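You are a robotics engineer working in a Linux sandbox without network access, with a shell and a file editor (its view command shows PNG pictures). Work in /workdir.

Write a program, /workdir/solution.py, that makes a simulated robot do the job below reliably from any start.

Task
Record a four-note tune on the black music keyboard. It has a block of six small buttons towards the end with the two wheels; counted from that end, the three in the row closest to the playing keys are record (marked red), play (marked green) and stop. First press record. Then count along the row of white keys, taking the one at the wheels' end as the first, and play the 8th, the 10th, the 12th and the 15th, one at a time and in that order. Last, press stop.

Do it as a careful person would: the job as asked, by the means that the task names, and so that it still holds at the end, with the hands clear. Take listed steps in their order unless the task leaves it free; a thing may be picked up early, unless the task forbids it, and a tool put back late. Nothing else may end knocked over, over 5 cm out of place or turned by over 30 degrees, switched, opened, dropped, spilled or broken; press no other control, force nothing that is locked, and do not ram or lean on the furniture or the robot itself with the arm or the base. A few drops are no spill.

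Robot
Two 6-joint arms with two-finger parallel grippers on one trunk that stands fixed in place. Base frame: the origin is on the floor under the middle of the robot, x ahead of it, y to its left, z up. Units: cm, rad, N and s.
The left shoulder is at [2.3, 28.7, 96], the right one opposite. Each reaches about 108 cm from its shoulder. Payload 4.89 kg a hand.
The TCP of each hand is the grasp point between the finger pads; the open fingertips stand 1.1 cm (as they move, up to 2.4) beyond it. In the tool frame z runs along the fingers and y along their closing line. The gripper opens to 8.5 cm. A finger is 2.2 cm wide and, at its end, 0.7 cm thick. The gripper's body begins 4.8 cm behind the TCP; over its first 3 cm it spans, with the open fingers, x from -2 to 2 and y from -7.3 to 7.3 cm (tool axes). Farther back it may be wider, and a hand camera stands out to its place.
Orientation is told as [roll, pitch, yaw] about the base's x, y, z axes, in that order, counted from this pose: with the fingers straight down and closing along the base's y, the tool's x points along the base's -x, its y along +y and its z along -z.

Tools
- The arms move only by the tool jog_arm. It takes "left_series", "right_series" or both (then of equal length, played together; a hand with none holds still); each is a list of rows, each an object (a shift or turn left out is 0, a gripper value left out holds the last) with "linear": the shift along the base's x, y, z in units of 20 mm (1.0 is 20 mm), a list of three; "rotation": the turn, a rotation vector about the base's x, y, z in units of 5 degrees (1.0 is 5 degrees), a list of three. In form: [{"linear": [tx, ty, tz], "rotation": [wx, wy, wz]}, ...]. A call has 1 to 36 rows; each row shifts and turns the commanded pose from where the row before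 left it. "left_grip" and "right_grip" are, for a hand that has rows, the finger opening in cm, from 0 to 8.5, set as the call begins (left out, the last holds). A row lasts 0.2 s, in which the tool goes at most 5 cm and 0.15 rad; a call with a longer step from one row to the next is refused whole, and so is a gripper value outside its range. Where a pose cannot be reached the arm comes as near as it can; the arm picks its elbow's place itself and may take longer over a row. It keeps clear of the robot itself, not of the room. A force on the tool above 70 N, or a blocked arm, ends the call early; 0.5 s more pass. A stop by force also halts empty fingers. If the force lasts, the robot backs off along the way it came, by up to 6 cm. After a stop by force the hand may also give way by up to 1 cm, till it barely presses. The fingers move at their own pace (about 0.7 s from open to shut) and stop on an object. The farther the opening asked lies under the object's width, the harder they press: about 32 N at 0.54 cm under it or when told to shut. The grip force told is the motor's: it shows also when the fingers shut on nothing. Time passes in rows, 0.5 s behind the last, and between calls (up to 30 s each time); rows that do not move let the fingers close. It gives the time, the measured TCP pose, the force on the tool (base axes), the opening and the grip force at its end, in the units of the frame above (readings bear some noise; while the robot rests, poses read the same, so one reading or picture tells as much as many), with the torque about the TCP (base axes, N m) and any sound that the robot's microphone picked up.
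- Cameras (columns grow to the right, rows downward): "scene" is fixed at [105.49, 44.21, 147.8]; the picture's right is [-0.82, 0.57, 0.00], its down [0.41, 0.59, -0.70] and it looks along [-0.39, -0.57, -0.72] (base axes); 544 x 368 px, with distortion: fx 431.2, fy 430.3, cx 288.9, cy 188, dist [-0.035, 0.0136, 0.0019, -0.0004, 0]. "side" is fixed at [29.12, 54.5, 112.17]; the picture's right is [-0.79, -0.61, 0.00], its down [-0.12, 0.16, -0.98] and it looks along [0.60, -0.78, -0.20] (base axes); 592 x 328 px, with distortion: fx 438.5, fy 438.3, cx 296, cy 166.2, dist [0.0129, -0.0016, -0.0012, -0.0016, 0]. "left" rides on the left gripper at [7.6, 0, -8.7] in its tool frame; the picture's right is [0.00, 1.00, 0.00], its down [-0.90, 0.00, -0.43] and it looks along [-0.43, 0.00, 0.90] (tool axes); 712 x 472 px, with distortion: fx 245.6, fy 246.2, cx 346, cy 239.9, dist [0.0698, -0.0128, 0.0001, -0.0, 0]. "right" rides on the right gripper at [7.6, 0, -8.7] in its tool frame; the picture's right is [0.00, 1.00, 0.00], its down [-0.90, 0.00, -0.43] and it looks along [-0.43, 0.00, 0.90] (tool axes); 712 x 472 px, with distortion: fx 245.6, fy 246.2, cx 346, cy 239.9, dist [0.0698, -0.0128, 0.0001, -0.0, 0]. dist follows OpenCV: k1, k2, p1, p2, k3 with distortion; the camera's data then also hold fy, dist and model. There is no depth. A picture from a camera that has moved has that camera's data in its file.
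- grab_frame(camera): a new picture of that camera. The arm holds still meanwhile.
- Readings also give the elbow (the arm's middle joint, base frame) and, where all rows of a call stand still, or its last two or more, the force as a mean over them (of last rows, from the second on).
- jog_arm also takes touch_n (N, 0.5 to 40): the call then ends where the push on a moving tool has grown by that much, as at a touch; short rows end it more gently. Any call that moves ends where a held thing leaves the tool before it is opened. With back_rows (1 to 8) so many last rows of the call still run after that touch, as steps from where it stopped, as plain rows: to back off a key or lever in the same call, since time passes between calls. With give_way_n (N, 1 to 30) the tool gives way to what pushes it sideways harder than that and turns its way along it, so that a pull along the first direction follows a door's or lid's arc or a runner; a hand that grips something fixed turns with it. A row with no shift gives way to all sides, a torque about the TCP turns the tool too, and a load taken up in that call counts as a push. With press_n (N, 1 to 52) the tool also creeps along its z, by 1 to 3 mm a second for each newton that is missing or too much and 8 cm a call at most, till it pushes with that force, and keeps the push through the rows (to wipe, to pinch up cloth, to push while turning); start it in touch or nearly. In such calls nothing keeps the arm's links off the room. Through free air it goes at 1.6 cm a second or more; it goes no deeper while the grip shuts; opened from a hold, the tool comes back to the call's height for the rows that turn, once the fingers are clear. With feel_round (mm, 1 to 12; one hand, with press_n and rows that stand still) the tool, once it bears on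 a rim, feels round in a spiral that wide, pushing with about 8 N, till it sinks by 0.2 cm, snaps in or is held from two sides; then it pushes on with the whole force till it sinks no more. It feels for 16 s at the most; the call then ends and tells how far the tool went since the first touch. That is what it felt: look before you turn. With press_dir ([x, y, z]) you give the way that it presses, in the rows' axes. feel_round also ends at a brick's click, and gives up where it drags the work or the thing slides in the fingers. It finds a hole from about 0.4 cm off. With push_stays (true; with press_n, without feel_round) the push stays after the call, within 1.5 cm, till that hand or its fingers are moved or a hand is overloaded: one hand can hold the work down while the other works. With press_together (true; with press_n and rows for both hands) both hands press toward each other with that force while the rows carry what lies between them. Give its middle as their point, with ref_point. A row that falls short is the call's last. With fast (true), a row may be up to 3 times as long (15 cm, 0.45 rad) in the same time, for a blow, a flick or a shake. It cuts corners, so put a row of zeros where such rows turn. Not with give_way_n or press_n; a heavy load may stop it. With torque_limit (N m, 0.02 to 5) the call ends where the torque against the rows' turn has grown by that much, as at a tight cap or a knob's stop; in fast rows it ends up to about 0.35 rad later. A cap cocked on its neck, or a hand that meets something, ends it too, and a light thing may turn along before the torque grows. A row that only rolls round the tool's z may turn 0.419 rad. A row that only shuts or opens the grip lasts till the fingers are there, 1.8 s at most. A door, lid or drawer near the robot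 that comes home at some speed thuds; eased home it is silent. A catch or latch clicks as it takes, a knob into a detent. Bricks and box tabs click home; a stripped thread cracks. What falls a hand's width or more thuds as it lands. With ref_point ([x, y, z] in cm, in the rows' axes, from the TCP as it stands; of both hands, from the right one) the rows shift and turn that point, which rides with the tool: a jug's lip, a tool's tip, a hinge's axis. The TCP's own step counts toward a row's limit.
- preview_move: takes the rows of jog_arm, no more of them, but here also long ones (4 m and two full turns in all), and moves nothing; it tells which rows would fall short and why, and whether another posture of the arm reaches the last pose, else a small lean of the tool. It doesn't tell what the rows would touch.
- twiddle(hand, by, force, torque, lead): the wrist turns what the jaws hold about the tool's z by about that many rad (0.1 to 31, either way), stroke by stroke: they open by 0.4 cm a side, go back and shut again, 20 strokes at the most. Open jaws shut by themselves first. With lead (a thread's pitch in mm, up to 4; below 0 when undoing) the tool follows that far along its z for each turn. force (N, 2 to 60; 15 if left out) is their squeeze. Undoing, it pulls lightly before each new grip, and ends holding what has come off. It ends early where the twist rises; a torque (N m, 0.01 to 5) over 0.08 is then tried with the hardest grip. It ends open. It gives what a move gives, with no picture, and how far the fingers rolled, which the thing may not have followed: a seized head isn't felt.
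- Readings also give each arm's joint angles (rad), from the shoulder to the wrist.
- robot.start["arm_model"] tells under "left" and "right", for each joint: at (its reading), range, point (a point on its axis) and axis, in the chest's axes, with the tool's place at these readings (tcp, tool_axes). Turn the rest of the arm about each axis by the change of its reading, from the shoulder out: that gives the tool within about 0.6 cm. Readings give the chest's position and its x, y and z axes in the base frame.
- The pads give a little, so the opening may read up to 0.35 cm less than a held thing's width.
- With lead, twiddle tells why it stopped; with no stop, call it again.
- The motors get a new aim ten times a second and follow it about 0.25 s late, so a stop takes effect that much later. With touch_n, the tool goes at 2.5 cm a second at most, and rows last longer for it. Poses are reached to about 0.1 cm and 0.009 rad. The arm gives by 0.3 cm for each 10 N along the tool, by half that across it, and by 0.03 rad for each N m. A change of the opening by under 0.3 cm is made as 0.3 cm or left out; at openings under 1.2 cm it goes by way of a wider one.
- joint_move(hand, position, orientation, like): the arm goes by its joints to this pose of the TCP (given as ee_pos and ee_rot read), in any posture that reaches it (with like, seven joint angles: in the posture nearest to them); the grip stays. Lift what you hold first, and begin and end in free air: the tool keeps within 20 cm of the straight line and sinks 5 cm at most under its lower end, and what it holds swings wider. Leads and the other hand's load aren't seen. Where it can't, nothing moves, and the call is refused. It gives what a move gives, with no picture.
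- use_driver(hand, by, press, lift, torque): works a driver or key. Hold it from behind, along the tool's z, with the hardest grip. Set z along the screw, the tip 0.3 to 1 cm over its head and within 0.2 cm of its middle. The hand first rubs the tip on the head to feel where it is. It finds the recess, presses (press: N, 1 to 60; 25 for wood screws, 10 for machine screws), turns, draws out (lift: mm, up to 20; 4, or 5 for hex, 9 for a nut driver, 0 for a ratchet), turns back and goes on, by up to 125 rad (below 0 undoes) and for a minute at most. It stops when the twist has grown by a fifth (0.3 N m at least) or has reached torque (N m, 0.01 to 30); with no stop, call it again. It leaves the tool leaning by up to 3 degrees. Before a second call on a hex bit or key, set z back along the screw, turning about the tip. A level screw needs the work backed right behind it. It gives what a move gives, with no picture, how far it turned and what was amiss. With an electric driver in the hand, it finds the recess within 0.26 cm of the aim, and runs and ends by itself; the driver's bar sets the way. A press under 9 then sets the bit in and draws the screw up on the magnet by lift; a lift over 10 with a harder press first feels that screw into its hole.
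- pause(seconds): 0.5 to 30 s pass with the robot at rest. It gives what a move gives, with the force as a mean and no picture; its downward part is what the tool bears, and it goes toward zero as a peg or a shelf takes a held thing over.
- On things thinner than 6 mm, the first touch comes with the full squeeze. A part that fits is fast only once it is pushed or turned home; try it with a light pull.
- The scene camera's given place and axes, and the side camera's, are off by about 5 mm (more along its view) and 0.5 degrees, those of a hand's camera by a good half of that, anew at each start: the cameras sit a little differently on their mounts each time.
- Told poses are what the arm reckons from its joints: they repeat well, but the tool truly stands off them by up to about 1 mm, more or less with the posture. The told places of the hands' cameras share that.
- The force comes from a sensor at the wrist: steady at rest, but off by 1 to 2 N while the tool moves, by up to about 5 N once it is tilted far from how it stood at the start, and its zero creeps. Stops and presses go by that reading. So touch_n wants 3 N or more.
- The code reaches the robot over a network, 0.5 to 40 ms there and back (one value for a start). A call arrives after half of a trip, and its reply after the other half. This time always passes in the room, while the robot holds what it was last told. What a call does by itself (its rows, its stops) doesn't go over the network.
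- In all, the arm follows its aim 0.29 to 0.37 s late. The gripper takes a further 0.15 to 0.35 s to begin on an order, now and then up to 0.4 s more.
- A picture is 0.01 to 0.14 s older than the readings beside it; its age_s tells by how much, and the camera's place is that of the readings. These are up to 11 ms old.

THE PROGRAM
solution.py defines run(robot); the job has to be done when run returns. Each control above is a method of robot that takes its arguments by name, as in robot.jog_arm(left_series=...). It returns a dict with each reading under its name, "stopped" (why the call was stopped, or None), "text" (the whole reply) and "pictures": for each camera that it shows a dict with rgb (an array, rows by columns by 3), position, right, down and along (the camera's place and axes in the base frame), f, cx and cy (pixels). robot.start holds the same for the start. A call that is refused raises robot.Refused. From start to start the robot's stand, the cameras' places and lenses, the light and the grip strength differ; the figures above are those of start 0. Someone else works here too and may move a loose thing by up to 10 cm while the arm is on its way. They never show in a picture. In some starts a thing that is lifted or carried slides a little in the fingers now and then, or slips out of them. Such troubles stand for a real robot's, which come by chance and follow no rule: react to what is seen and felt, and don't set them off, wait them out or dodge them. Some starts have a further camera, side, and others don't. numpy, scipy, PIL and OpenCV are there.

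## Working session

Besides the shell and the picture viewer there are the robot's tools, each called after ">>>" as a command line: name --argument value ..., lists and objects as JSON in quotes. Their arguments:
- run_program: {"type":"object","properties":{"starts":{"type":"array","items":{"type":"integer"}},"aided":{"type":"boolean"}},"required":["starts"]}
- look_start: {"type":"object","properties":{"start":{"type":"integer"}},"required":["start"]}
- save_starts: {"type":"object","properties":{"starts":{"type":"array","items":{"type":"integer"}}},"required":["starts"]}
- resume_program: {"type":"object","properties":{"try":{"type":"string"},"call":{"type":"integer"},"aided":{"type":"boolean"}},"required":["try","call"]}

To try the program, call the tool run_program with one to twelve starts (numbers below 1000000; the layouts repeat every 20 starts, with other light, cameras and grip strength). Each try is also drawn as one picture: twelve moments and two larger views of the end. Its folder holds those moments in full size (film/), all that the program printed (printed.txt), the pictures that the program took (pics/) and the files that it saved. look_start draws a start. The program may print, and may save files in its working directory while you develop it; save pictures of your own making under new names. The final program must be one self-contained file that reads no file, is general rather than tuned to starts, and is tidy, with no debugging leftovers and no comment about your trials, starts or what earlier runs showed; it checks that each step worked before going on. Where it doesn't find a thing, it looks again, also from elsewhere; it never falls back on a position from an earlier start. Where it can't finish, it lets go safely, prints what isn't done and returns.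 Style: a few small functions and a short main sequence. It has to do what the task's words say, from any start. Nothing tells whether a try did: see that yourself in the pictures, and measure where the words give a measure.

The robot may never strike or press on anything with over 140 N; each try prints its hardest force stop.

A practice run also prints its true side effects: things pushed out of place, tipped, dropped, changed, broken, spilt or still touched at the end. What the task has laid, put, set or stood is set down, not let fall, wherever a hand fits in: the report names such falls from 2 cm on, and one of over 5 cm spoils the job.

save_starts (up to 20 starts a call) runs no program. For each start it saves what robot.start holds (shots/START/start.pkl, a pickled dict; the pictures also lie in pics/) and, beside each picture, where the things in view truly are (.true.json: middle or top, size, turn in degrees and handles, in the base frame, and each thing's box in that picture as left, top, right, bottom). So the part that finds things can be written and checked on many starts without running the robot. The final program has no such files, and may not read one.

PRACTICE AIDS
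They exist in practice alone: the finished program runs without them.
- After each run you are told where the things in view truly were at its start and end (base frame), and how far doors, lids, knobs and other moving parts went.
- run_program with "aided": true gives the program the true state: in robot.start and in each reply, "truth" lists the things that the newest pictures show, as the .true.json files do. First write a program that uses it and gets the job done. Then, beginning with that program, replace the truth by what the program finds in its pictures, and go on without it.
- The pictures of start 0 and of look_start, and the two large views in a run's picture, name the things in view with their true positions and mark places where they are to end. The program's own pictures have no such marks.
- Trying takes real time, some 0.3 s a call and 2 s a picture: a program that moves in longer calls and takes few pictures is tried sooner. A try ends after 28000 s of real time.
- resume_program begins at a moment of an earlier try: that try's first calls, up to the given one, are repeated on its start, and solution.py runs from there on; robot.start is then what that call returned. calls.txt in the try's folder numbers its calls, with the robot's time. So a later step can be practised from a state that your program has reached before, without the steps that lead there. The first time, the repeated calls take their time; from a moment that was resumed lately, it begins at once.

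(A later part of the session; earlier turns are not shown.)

>>> run_program --starts '[3,8]' --aided true

```text
start 3: the program ran to its end; ended at 427 s after 178 calls; force stops 0; side effects: none; picture: runs/008_start3/film.png
truly, at the start (base frame, cm): keyboard record button middle [100.7, 9.4, 81.2], slid to -0.0 (shut 0.0, open 0.2); C3 piano key middle [87.0, -1.9, 79.2], turned to -0.0 degrees (shut 0.0, open 3.0); E3 piano key middle [86.9, -7.1, 79.2], turned to -0.0 degrees (shut 0.0, open 3.0); G3 piano key middle [86.6, -11.5, 79.2], turned to -0.0 degrees (shut 0.0, open 3.0); C4 piano key middle [86.5, -18.4, 79.2], turned to -0.0 degrees (shut 0.0, open 3.0); keyboard stop button middle [100.5, 1.4, 81.2], slid to -0.0 (shut 0.0, open 0.2); end of the coiled cable middle [59.6, -43.3, 75.6], turned -79.0 degrees; control key middle [67.4, 11.4, 75.6], slid to -0.0 (shut 0.0, open 0.1); fn key middle [67.3, 9.3, 75.6], slid to -0.0 (shut 0.0, open 0.1); computer mouse middle [70.4, -23.8, 76.3], turned -89.0 degrees; shift key middle [69.1, 10.4, 75.7], slid to -0.0 (shut 0.0, open 0.1); travel mug lid middle [81.9, 38.4, 100.5], turned -90.0 degrees; menu mouse button middle [73.7, -25.0, 76.4], slid to -0.0 (shut 0.0, open 0.1); caps key middle [70.9, 10.8, 75.8], slid to -0.0 (shut 0.0, open 0.1); chequered mouse pad middle [73.4, -27.8, 75.1], turned -91.0 degrees; scroll wheel middle [73.3, -23.7, 76.6], turned to -0.0 degrees (shut 0.0, open 360.0)
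truly, at the end (base frame, cm): keyboard record button middle [100.7, 9.4, 81.2], slid to -0.0 (shut 0.0, open 0.2); C3 piano key middle [87.0, -1.9, 79.2], turned to -0.0 degrees (shut 0.0, open 3.0); E3 piano key middle [86.9, -7.1, 79.2], turned to -0.0 degrees (shut 0.0, open 3.0); G3 piano key middle [86.6, -11.5, 79.2], turned to -0.0 degrees (shut 0.0, open 3.0); C4 piano key middle [86.5, -18.4, 79.2], turned to -0.0 degrees (shut 0.0, open 3.0); keyboard stop button middle [100.5, 1.4, 81.2], slid to -0.0 (shut 0.0, open 0.2); function eight key middle [76.0, -4.1, 76.1], slid to -0.0 (shut 0.0, open 0.1); function nine key middle [75.9, -5.9, 76.1], slid to -0.0 (shut 0.0, open 0.1); nine key middle [74.1, -5.4, 76.0], slid to -0.0 (shut 0.0, open 0.1); eight key middle [74.2, -3.5, 76.0], slid to -0.0 (shut 0.0, open 0.1); function seven key middle [76.0, -2.2, 76.1], slid to -0.0 (shut 0.0, open 0.1); function ten key middle [75.9, -7.8, 76.1], slid to -0.0 (shut 0.0, open 0.1); zero key middle [74.1, -7.3, 76.0], slid to -0.0 (shut 0.0, open 0.1); seven key middle [74.2, -1.7, 76.0], slid to -0.0 (shut 0.0, open 0.1); letter i key middle [72.4, -4.4, 75.9], slid to -0.0 (shut 0.0, open 0.1); letter o key middle [72.3, -6.3, 75.9], slid to -0.0 (shut 0.0, open 0.1)
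truly, parts that move: keyboard record button slides from 0 (shut) to 2 (open) mm: -0 at the start, -0 to 1.5 on the way, -0 at the end; C3 piano key turns from 0 (shut) to 3 (open) degrees: -0 at the start, -0 to -0 on the way, -0 at the end; E3 piano key turns from 0 (shut) to 3 (open) degrees: -0 at the start, -0 to -0 on the way, -0 at the end; G3 piano key turns from 0 (shut) to 3 (open) degrees: -0 at the start, -0 to -0 on the way, -0 at the end; C4 piano key turns from 0 (shut) to 3 (open) degrees: -0 at the start, -0 to -0 on the way, -0 at the end; keyboard stop button slides from 0 (shut) to 2 (open) mm: -0 at the start, -0 to -0 on the way, -0 at the end; control key slides from 0 (shut) to 1 (open) mm: -0 at the start, -0 to -0 on the way, -0 at the end; fn key slides from 0 (shut) to 1 (open) mm: -0 at the start, -0 to -0 on the way, -0 at the end
lick'), (np.float64(-0.89), 2.1, 'click'), (np.float64(-0.88), 4.5, 'click'), (np.float64(-0.89), 2.1, 'click'), (np.float64(-0.88), 2.2, 'click'), (np.float64(-0.87), 2.1, 'click'), (np.float64(-0.87), 5.2, 'click'), (np.float64(-0.9), 2.6, 'click'), (np.float64(-0.87), 2.0, 'click'), (np.float64(-0.89), 2.2, 'click'), (np.float64(-0.89), 1.9, 'click'), (np.float64(-0.89), 2.7, 'click')]
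0.1 [(np.float64(-0.87), 2.1, 'click'), (np.float64(-0.88), 2.2, 'click'), (np.float64(-0.9), 2.4, 'click'), (np.float64(-0.88), 2.1, 'click'), (np.float64(-0.89), 2.1, 'click'), (np.float64(-0.87), 2.7, 'click'), (np.float64(-0.91), 2.3, 'click'), (np.float64(-0.89), 2.5, 'click'), (np.float64(-0.9), 2.0, 'click'), (np.float64(-0.87), 2.1, 'click'), (np.float64(-0.88), 2.4, 'click'), (np.float64(-0.89), 2.2, 'click'), (np.float64(-0.88), 1.9, 'click'), (np.float64(-0.88), 2.6, 'click'), (np.float64(-0.89), 2.0, 'click'), (np.float64(-0.89), 2.4, 'click'), (np.float64(-0.9), 2.3, 'click'), (np.float64(-0.89), 2.3, 'click'), (np.float64(-0.87), 2.3, 'click'), (np.float64(-0.9), 2.2, 'click')]
0.25 [(np.float64(-0.89), 2.1, 'click'), (np.float64(-0.87), 2.1, 'click'), (np.float64(-0.87), 2.4, 'click'), (np.float64(-0.87), 2.0, 'click'), (np.float64(-0.87), 2.1, 'click'), (np.float64(-0.89), 2.2, 'click'), (np.float64(-0.87), 1.6, 'click'), (np.float64(-0.87), 2.3, 'click'), (np.float64(-0.88), 2.1, 'click'), (np.float64(-0.86), 1.8, 'click'), (np.float64(-0.86), 1.8, 'click'), (np.float64(-0.91), 1.6, 'click'), (np.float64(-0.86), 1.9, 'click'), (np.float64(-0.9), 2.2, 'click'), (np.float64(-0.87), 2.0, 'click'), (np.float64(-0.9), 1.8, 'click'), (np.float64(-0.89), 2.0, 'click'), (np.float64(-0.89), 1.7, 'click'), (np.float64(-0.9), 1.7, 'click'), (np.float64(-0.86), 2.0, 'click')]
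0.5 [(np.float64(-0.86), 1.8, 'click'), (np.float64(-0.89), 1.9, 'click'), (np.float64(-0.88), 2.2, 'click'), (np.float64(-0.9), 1.6, 'click'), (np.float64(-0.88), 2.2, 'click'), (np.float64(-0.89), 2.1, 'click'), (np.float64(-0.89), 1.9, 'click'), (np.float64(-0.89), 1.9, 'click'), (np.float64(-0.89), 2.3, 'click'), (np.float64(-0.87), 1.7, 'click'), (np.float64(-0.88), 1.6, 'click'), (np.float64(-0.88), 2.2, 'click'), (np.float64(-0.88), 1.7, 'click'), (np.float64(-0.89), 1.8, 'click'), (np.float64(-0.88), 2.7, 'click'), (np.float64(-0.89), 2.4, 'click'), (np.float64(-0.88), 1.9, 'click'), (np.float64(-0.89), 1.6, 'click'), (np.float64(-0.87), 1.7, 'click'), (np.float64(-0.88), 1.9, 'click')]

start 8: the program ran to its end; ended at 417 s after 178 calls; force stops 0; side effects: none; picture: runs/008_start8/film.png
truly, at the start (base frame, cm): keyboard record button middle [95.7, 14.4, 81.2], slid to -0.0 (shut 0.0, open 0.2); C3 piano key middle [82.0, 3.1, 79.2], turned to -0.0 degrees (shut 0.0, open 3.0); E3 piano key middle [81.9, -2.0, 79.2], turned to -0.0 degrees (shut 0.0, open 3.0); G3 piano key middle [81.6, -6.5, 79.2], turned to -0.0 degrees (shut 0.0, open 3.0); C4 piano key middle [81.5, -13.4, 79.2], turned to -0.0 degrees (shut 0.0, open 3.0); keyboard stop button middle [95.5, 6.4, 81.2], slid to -0.0 (shut 0.0, open 0.2); travel mug lid middle [76.9, 43.4, 100.5], turned -90.0 degrees; end of the coiled cable middle [54.6, -38.3, 75.6], turned -79.0 degrees; computer mouse middle [65.4, -18.8, 76.3], turned -89.0 degrees; menu mouse button middle [68.7, -20.0, 76.4], slid to -0.0 (shut 0.0, open 0.1); chequered mouse pad middle [68.4, -22.8, 75.1], turned -91.0 degrees; main mouse button middle [68.7, -17.4, 76.3], slid to -0.0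 (shut 0.0, open 0.1); control key middle [62.4, 16.4, 75.6], slid to -0.0 (shut 0.0, open 0.1); travel mug middle [75.3, 45.0, 86.0], turned -90.0 degrees; shift key middle [64.1, 15.4, 75.7], slid to -0.0 (shut 0.0, open 0.1); fn key middle [62.3, 14.3, 75.6], slid to -0.0 (shut 0.0, open 0.1)
truly, at the end (base frame, cm): keyboard record button middle [95.7, 14.4, 81.2], slid to -0.0 (shut 0.0, open 0.2); C3 piano key middle [82.0, 3.1, 79.2], turned to -0.0 degrees (shut 0.0, open 3.0); E3 piano key middle [81.9, -2.1, 79.2], turned to -0.0 degrees (shut 0.0, open 3.0); G3 piano key middle [81.6, -6.5, 79.2], turned to -0.0 degrees (shut 0.0, open 3.0); C4 piano key middle [81.5, -13.4, 79.2], turned to -0.0 degrees (shut 0.0, open 3.0); keyboard stop button middle [95.5, 6.4, 81.2], slid to -0.0 (shut 0.0, open 0.2); function eight key middle [71.0, 0.9, 76.1], slid to -0.0 (shut 0.0, open 0.1); function nine key middle [70.9, -0.9, 76.1], slid to -0.0 (shut 0.0, open 0.1); nine key middle [69.1, -0.4, 76.0], slid to -0.0 (shut 0.0, open 0.1); eight key middle [69.2, 1.5, 76.0], slid to -0.0 (shut 0.0, open 0.1); function seven key middle [71.0, 2.8, 76.1], slid to -0.0 (shut 0.0, open 0.1); function ten key middle [70.9, -2.8, 76.1], slid to -0.0 (shut 0.0, open 0.1); zero key middle [69.1, -2.3, 76.0], slid to -0.0 (shut 0.0, open 0.1); seven key middle [69.2, 3.3, 76.0], slid to -0.0 (shut 0.0, open 0.1); letter i key middle [67.4, 0.6, 75.9], slid to -0.0 (shut 0.0, open 0.1); letter o key middle [67.3, -1.3, 75.9], slid to -0.0 (shut 0.0, open 0.1)
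truly, parts that move: keyboard record button slides from 0 (shut) to 2 (open) mm: -0 at the start, -0 to 1.5 on the way, -0 at the end; C3 piano key turns from 0 (shut) to 3 (open) degrees: -0 at the start, -0 to -0 on the way, -0 at the end; E3 piano key turns from 0 (shut) to 3 (open) degrees: -0 at the start, -0 to 0.1 on the way, -0 at the end; G3 piano key turns from 0 (shut) to 3 (open) degrees: -0 at the start, -0 to -0 on the way, -0 at the end; C4 piano key turns from 0 (shut) to 3 (open) degrees: -0 at the start, -0 to -0 on the way, -0 at the end; keyboard stop button slides from 0 (shut) to 2 (open) mm: -0 at the start, -0 to -0 on the way, -0 at the end; menu mouse button slides from 0 (shut) to 1 (open) mm: -0 at the start, -0 to -0 on the way, -0 at the end; main mouse button slides from 0 (shut) to 1 (open) mm: -0 at the start, -0 to -0 on the way, -0 at the end
ick'), (np.float64(-0.92), 3.6, 'click'), (np.float64(-0.92), 1.1, 'click'), (np.float64(-0.92), 1.2, 'click'), (np.float64(-0.9), 1.0, 'click'), (np.float64(-0.92), 0.8, 'click'), (np.float64(-0.93), 4.1, 'click'), (np.float64(-0.91), 0.7, 'click'), (np.float64(-0.91), 0.9, 'click'), (np.float64(-0.93), 4.1, 'click'), (np.float64(-0.93), 1.4, 'click'), (np.float64(-0.91), 1.2, 'click')]
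0.1 [(np.float64(-0.92), 0.8, 'click'), (np.float64(-0.94), 0.7, 'click'), (np.float64(-0.91), 0.0, 'click'), (np.float64(-0.92), 0.7, 'click'), (np.float64(-0.92), 0.4, 'click'), (np.float64(-0.92), 0.8, 'click'), (np.float64(-0.9), 0.6, 'click'), (np.float64(-0.92), 0.6, 'click'), (np.float64(-0.91), 0.7, 'click'), (np.float64(-0.92), 0.9, 'click'), (np.float64(-0.91), 0.1, 'click'), (np.float64(-0.92), 0.3, 'click'), (np.float64(-0.9), 1.4, 'click'), (np.float64(-0.89), 0.6, 'click'), (np.float64(-0.89), 0.5, 'click'), (np.float64(-0.91), 0.6, 'click'), (np.float64(-0.93), 1.1, 'click'), (np.float64(-0.92), 0.7, 'click'), (np.float64(-0.91), 0.7, 'click'), (np.float64(-0.92), 1.1, 'click')]
0.25 [(np.float64(-0.91), 0.9, 'click'), (np.float64(-0.91), 0.9, 'click'), (np.float64(-0.89), 0.8, 'click'), (np.float64(-0.91), 0.8, 'click'), (np.float64(-0.91), 1.2, 'click'), (np.float64(-0.93), 0.5, 'click'), (np.float64(-0.9), 1.4, 'click'), (np.float64(-0.91), 0.4, 'click'), (np.float64(-0.91), 0.6, 'click'), (np.float64(-0.9), 1.0, 'click'), (np.float64(-0.92), 0.9, 'click'), (np.float64(-0.91), 0.9, 'click'), (np.float64(-0.92), 1.3, 'click'), (np.float64(-0.9), 0.5, 'click'), (np.float64(-0.9), 0.5, 'click'), (np.float64(-0.92), 0.7, 'click'), (np.float64(-0.9), 1.0, 'click'), (np.float64(-0.92), 1.0, 'click'), (np.float64(-0.91), 0.6, 'click'), (np.float64(-0.92), 0.7, 'click')]
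0.5 [(np.float64(-0.92), 0.4, 'click'), (np.float64(-0.92), 0.9, 'click'), (np.float64(-0.89), 0.5, 'click'), (np.float64(-0.91), 0.8, 'click'), (np.float64(-0.93), 0.8, 'click'), (np.float64(-0.92), 0.8, 'click'), (np.float64(-0.92), 0.8, 'click'), (np.float64(-0.92), 0.6, 'click'), (np.float64(-0.91), 0.8, 'click'), (np.float64(-0.93), 0.7, 'click'), (np.float64(-0.91), 1.2, 'click'), (np.float64(-0.93), 0.5, 'click'), (np.float64(-0.89), 0.5, 'click'), (np.float64(-0.91), 0.9, 'click'), (np.float64(-0.92), 0.7, 'click'), (np.float64(-0.92), 0.2, 'click'), (np.float64(-0.94), 0.3, 'click'), (np.float64(-0.91), 0.1, 'click'), (np.float64(-0.93), 0.3, 'click'), (np.float64(-0.91), 0.5, 'click')]
```

```bash
cd /workdir; python3 -c "
import cv2,numpy as np,glob
cv2.imwrite('w/a.png',cv2.resize(np.hstack([cv2.imread(f) for f in sorted(glob.glob('runs/008_*/strips.png'))]),None,fx=2,fy=2,interpolation=cv2.INTER_CUBIC))"
```

```text
(no output)
```

View /workdir/w/a.png

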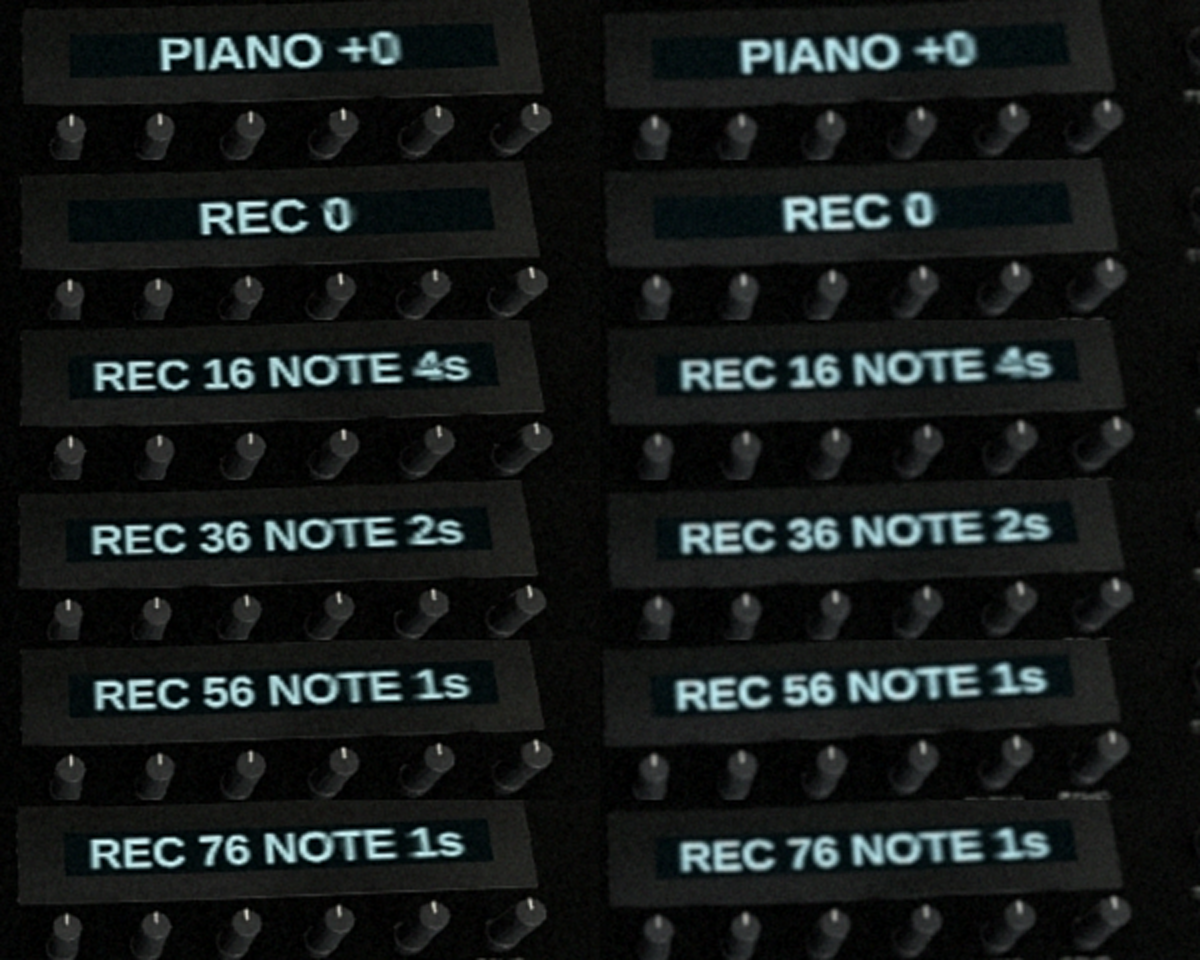

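```bash
cd /workdir; cat > solution.py <<'E'
"""Records a four-note tune on the music keyboard: record, four white keys, stop.

The shut left gripper is the pressing finger. It leans forward with its camera on top,
which gives it the reach for the panel and lets the camera see what it presses.
Lengths are in cm, angles in degrees.
"""
from collections import namedtuple

import cv2
import numpy as np
from scipy import ndimage
from scipy.spatial.transform import Rotation

TUNE = (8, 10, 12, 15)          # white keys, counted from the wheels' end

# A full-size keyboard.
PITCH = 2.35                    # from one white key to the next
BLACK_KEYS = (0.9, 2.1, 3.85, 5.0, 6.15)    # their middles within an octave, in white keys
PLAY_AT = 3.3                   # a white key is pressed this far in front of the black ones
PANEL_RISE = 2.0                # rough height of the panel over the white keys

# The hand; points are in the tool frame.
LEAN = 40
TURN = 10                       # a turn to the left keeps the wrist off its joint limit
PRESSING_EDGE = np.array([-1.1, 0, 2.35])
PAD_BACKING = np.array([0.75, 0, 1.9])      # end of the dark backing, on the camera's side
BACKING_WIDTH = 2.7
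HOVER = 2.0
STROKE = 0.3                    # per row; a slowly pushed key can sound twice
PRESS_FORCE = 5

UP = np.array([0, 0, 1.0])
FINGERS_DOWN = np.diag([-1.0, 1, -1])
IDLE_HAND_PLACE = (48, -45, 108)
READY_PLACE = (56, 12, 110)
LOOKOUTS = ((65, 10, 106), (60, -8, 112), (58, 24, 112))

# corner: on the white keys' top, where the first one begins, in line with the black keys' fronts
Keys = namedtuple("Keys", "corner along back")


class NotDone(Exception):
    """A step could not be carried out."""


class NotSeen(NotDone):
    """A picture does not show what is looked for."""


# ---------------------------------------------------------------- moving

class Hand:
    """One arm with its camera; keeps the latest readings."""

    def __init__(self, robot, side):
        self.robot, self.side, self.reading = robot, side, robot.start
        self.camera_shift = np.zeros(3)     # correction of the camera's place, tool frame

    @property
    def place(self):
        return np.array(self.reading[f"{self.side}_ee_pos"])

    @property
    def axes(self):
        return Rotation.from_euler("xyz", self.reading[f"{self.side}_ee_rot"]).as_matrix() @ FINGERS_DOWN

    def jog(self, shift, turn, rows, **options):
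        row = {"linear": list(shift / rows / 2), "rotation": list(np.degrees(turn) / rows / 5)}
        self.reading = self.robot.jog_arm(**{f"{self.side}_series": [row] * rows}, **options)

    def move(self, place, axes, **options):
        shift, turn = place - self.place, Rotation.from_matrix(axes @ self.axes.T).as_rotvec()
        rows = int(max(np.linalg.norm(shift) / 3, np.linalg.norm(turn) / 0.14)) + 1
        self.jog(shift, turn, rows, **options)
        if self.reading["stopped"] or np.linalg.norm(place - self.place) > 0.6:
            raise NotDone(f"the {self.side} hand did not get to {np.round(place, 1)}")

    def point_at(self, spot, heading):
        """Brings the fingers' lowest edge to the spot, leaning towards the heading."""
        axes = hand_axes(heading, LEAN)
        self.move(spot - axes @ PRESSING_EDGE, axes)

    def lift(self):
        self.jog(5 * UP, np.zeros(3), 2)

    def look(self):
        picture = dict(self.robot.grab_frame(camera=self.side)["pictures"][self.side])
        return prepared(picture, self.axes @ self.camera_shift)


def hand_axes(heading, lean):
    """Tool axes with the camera on the far side and the fingers leaning towards the heading."""
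    return Rotation.from_euler("ZYZ", [heading, -lean, 180], degrees=True).as_matrix() @ FINGERS_DOWN


def heading_of(keys):
    return np.degrees(np.arctan2(keys.back[1], keys.back[0]))


def spot_on(keys, along, back, up=0.0):
    return keys.corner + along * keys.along + back * keys.back + up * UP


# ---------------------------------------------------------------- seeing

def prepared(picture, shift):
    """The picture without lens distortion, with its camera's place and projection."""
    lens = np.array([[picture["f"], 0, picture["cx"]],
                     [0, picture.get("fy", picture["f"]), picture["cy"]], [0, 0, 1]])
    rgb = cv2.undistort(np.float32(picture["rgb"]), lens, np.float32(picture.get("dist", np.zeros(5))))
    axes = np.array([picture["right"], picture["down"], picture["along"]])
    return {"rgb": rgb, "grey": rgb.mean(axis=2), "eye": picture["position"] + shift,
            "axes": axes, "projection": lens @ axes}


def flat_view(picture, plane, columns, rows, cell, layer="grey"):
    """The picture as seen square on to a plane (origin, column axis, row axis), within two ranges."""
    origin, across, down = plane
    first = origin + columns[0] * across + rows[0] * down - picture["eye"]
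    warp = picture["projection"] @ np.column_stack([across * cell, down * cell, first])
    size = [round((high - low) / cell) + 1 for low, high in (columns, rows)]
    return cv2.warpPerspective(picture[layer], warp, size, flags=cv2.INTER_LINEAR | cv2.WARP_INVERSE_MAP)


def best_match(view, pattern):
    """The best correlation of the pattern in the view, and its column and row."""
    _, score, _, where = cv2.minMaxLoc(cv2.matchTemplate(view, np.float32(pattern), cv2.TM_CCOEFF_NORMED))
    return score, np.array(where)


def key_pattern(cell):
    """Plan of the keys at the wheels' end, from 6 cm before the first key and 5 cm before the black ones."""
    along, back = np.meshgrid(np.arange(-6, 16 * PITCH, cell), np.arange(-5, 13, cell))
    black = np.abs(along[..., None] / PITCH % 7 - BLACK_KEYS).min(axis=2) < 0.3
    return (along > 0) * np.where(back < 0, 1.0, 0.7 * (back < 9) * ~black)


def match_keys(picture, depths, headings, cell):
    """The score and place of the key pattern's best fit, over depths below the camera and headings."""
    pattern, fits = key_pattern(cell), []
    for depth in depths:
        for heading in np.radians(headings):
            back = np.array([np.cos(heading), np.sin(heading), 0])
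            plane = Keys(picture["eye"] - depth * UP, np.cross(back, UP), back)
            score, where = best_match(flat_view(picture, plane, (-55, 55), (-10, 55), cell), pattern)
            fits.append((score, plane._replace(corner=spot_on(plane, *(where * cell + (-55 + 6, -10 + 5))))))
    return max(fits, key=lambda fit: fit[0])


def measure_gaps(picture, keys, middle, reach, rows):
    """Spacing of the dark gaps between white keys round a middle, and their shift from where they belong."""
    profile = flat_view(picture, keys, (middle - reach, middle + reach), rows, 0.02).mean(axis=0)
    darkness = (ndimage.grey_closing(profile, 35) - profile) * np.hanning(len(profile))
    spacings = PITCH * np.linspace(0.92, 1.08, 321)
    waves = np.exp(2j * np.pi * np.linspace(-reach, reach, len(profile)) / spacings[:, None]) @ darkness
    best = np.argmax(np.abs(waves))
    DEBUG['gaps'] = abs(waves[best]) / darkness.sum()
    if abs(waves[best]) < 0.4 * darkness.sum():
        raise NotSeen("the gaps between the white keys do not show")
    return spacings[best], np.angle(waves[best] * np.exp(2j * np.pi * middle / PITCH)) / (2 * np.pi) * PITCH


def find_keys(picture):
    """Finds the row of keys by its pattern; the gaps then give its exact place and height."""
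    _, keys = match_keys(picture, np.geomspace(18, 55, 26), np.arange(-30, 31, 3), 0.5)
    depth = (picture["eye"] - keys.corner)[2]
    score, keys = match_keys(picture, depth * np.linspace(0.96, 1.04, 5),
                             heading_of(keys) + np.arange(-3, 3.1, 0.5), 0.2)
    DEBUG['score'] = score
    if score < 0.75:
        raise NotSeen("the row of keys does not show")
    spacing, shift = measure_gaps(picture, keys, 8 * PITCH, 7.5 * PITCH, (-4, -1))
    DEBUG['fit'] = (spacing, shift)
    corner = spot_on(keys, 8 * PITCH + shift - 8 * spacing, 0)
    keys = keys._replace(corner=picture["eye"] + (corner - picture["eye"]) * PITCH / spacing)
    shades = [flat_view(picture, keys, ((n - 0.8) * PITCH, (n - 0.2) * PITCH), (-4, -1), 0.1).mean()
              for n in range(max(TUNE) + 1)]
    DEBUG['shades'] = (shades[0], min(shades[1:]))
    if min(shades[1:]) < 2 * shades[0]:
        raise NotSeen("the white keys cannot be counted from the row's end")
    return keys


def find_buttons(picture, keys):
    """The labels of record (red), play (green) and stop (the next one), on the panel's rough plane."""
    cell, panel = 0.05, keys._replace(corner=spot_on(keys, -5, 11, PANEL_RISE))
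    rgb = flat_view(picture, panel, (0, 30), (0, 10), cell, "rgb")
    r, g, b = np.moveaxis(cv2.GaussianBlur(rgb, None, 0.5 / cell), 2, 0)
    red, green = r - np.maximum(g, b), g - np.maximum(r, b)
    record, play = (np.array(cv2.minMaxLoc(tint)[3]) * cell for tint in (red, green))
    DEBUG['tint'] = (red.max(), green.max())
    if min(red.max(), green.max()) < 2 or not 2.5 < (play - record)[0] < 5.5 or abs((play - record)[1]) > 1:
        raise NotSeen("the red and the green button do not show")
    record, play = (label_middle(picture, panel, spot_on(panel, *mark)) for mark in (record, play))
    return {"record": record, "stop": label_middle(picture, panel, 2 * play - record)}


def label_middle(picture, panel, spot):
    """The middle of the lettering on the button at a spot."""
    for _ in range(3):
        patch = flat_view(picture, panel._replace(corner=spot), (-1.5, 1.5), (-0.8, 0.8), 0.05, "rgb").max(axis=2)
        face = np.percentile(patch, 40)
        ink = np.maximum(patch - 1.2 * face - 3, 0)
        if not ink.any():
            raise NotSeen("a button's label does not show")
        row, column = ndimage.center_of_mass(ink)
        spot = spot_on(panel._replace(corner=spot), column * 0.05 - 1.5, row * 0.05 - 0.8)
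    DEBUG.setdefault('ink', []).append((round(float(face)), round(float(patch.max()))))
    return spot


def crossing(sights):
    """The point where lines of sight (eye, point seen) meet."""
    eyes = [eye for eye, _ in sights]
    ways = [(seen - eye) / np.linalg.norm(seen - eye) for eye, seen in sights]
    across = [np.eye(3) - np.outer(way, way) for way in ways]
    point = np.linalg.solve(sum(across), sum(a @ eye for a, eye in zip(across, eyes)))
    DEBUG['miss'] = max(np.linalg.norm(a @ (point - eye)) for a, eye in zip(across, eyes))
    if max(np.linalg.norm(a @ (point - eye)) for a, eye in zip(across, eyes)) > 0.5:
        raise NotSeen("two views of the button disagree")
    return point


def finger_error(picture, backing):
    """How far the dark fingers, seen against white keys, appear from where the arm says they are."""
    cell, (right, down, _) = 0.02, picture["axes"]
    across, behind = np.meshgrid(np.arange(-2.2, 2.21, cell), np.arange(-0.7, 1.3, cell))
    outline = (np.abs(across) > BACKING_WIDTH / 2 + 0.15 * behind) | (behind < 0)
    pattern = np.where(np.abs(across) < 0.7, 0.4, outline)      # the pads between have no fixed shade
    view = flat_view(picture, (backing, right, down), (-3.7, 3.7), (-2.2, 2.8), cell)
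    score, where = best_match(cv2.morphologyEx(view, cv2.MORPH_CLOSE, np.ones((1, 15))), pattern)
    DEBUG['finger'] = score
    DEBUG['fview'] = view
    if score < 0.5:
        raise NotSeen("the fingertips do not show against the keys")
    return (where * cell - 1.5) @ [right, down]


DEBUG = {}
E
cat > w/t1.py <<'E'
import sys,glob,pickle,time,numpy as np,cv2
sys.path.insert(0,'.')
import solution as S
from scipy.spatial.transform import Rotation
np.set_printoptions(precision=2,suppress=True,linewidth=200)
views=[]
for f in sorted(glob.glob('runs/006_*/log.pkl')):
    log,T=pickle.load(open(f,'rb'));print(f)
    H=lambda n:np.array(T[n]['handles'][0])
    ax=lambda r:Rotation.from_euler('xyz',r['left_ee_rot']).as_matrix()@S.FINGERS_DOWN
    sh=[]
    for t,p,r in log:
        if t.startswith('hover'):
            e=S.finger_error(S.prepared(p,0),r['left_ee_pos']+ax(r)@S.PAD_BACKING)
            sh.append(-ax(r).T@e);print('  finger',np.array([p['right'],p['down']])@e,round(S.DEBUG['finger'],2))
    views.append(S.DEBUG['fview'])
    sh=sh[0]
    P=[(t,S.prepared(p,ax(r)@sh)) for t,p,r in log]
    for t,p in P[:2]:
        t0=time.time();k=S.find_keys(p)
        print(' ',t,S.spot_on(k,7.5*2.35,-2.9)-H('C3 piano key'),S.spot_on(k,14.5*2.35,-2.9)-H('C4 piano key'),round(S.heading_of(k),1),np.array([S.DEBUG['score'],S.DEBUG['gaps'],*S.DEBUG['fit'],*S.DEBUG['shades']]),round(time.time()-t0,1))
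    S.DEBUG['ink']=[]
    b0=S.find_buttons(P[1][1],k);t0=S.DEBUG['tint']
    for i,n in((2,'record'),(12,'stop')):
        b1=S.find_buttons(P[i][1],k)
        x=S.crossing([(P[1][1]['eye'],b0[n]),(P[i][1]['eye'],b1[n])])
        print(' ',n,x-H(f'keyboard {n} button'),np.array([S.DEBUG['miss'],*t0,*S.DEBUG['tint']]))
    print('  ',S.DEBUG['ink'])
    for (t,p),n in zip([x for x in P if x[0].startswith('hover')],S.TUNE):
        sp,s=S.measure_gaps(p,k,(n-.5)*2.35,3*2.35,(-1.6,-0.4))
        print('  hover',n,np.array([sp,s,S.DEBUG['gaps']]),S.spot_on(k,(n-.5)*2.35+s,-2.9)-H(t[6:]))
cv2.imwrite('w/a.png',np.vstack([np.hstack(views[:3]),np.hstack(views[3:])]))
E
python3 w/t1.py
```

```text
runs/006_start1/log.pkl
  finger [-0.52  0.4 ] 0.91
  finger [-0.52  0.38] 0.9
  finger [-0.5   0.38] 0.9
  finger [-0.5  0.4] 0.9
  survey [ 20.32 -23.98  19.32] [ 17.3  -23.57  19.32] -12.0 [1.    nan 2.16 0.   0.   0.  ] 1.6
  over [36.24 -1.06  3.72] [36.5  -1.    3.72] -0.5 [1.    nan 2.16 0.   0.   0.  ] 1.6/workdir/solution.py:157: RuntimeWarning: invalid value encountered in scalar divide
  DEBUG['gaps'] = abs(waves[best]) / darkness.sum()
Traceback (most recent call last):
  File "/workdir/w/t1.py", line 23, in <module>
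    b0=S.find_buttons(P[1][1],k);t0=S.DEBUG['tint']
  File "/workdir/solution.py", line 193, in find_buttons
    raise NotSeen("the red and the green button do not show")
solution.NotSeen: the red and the green button do not show
```

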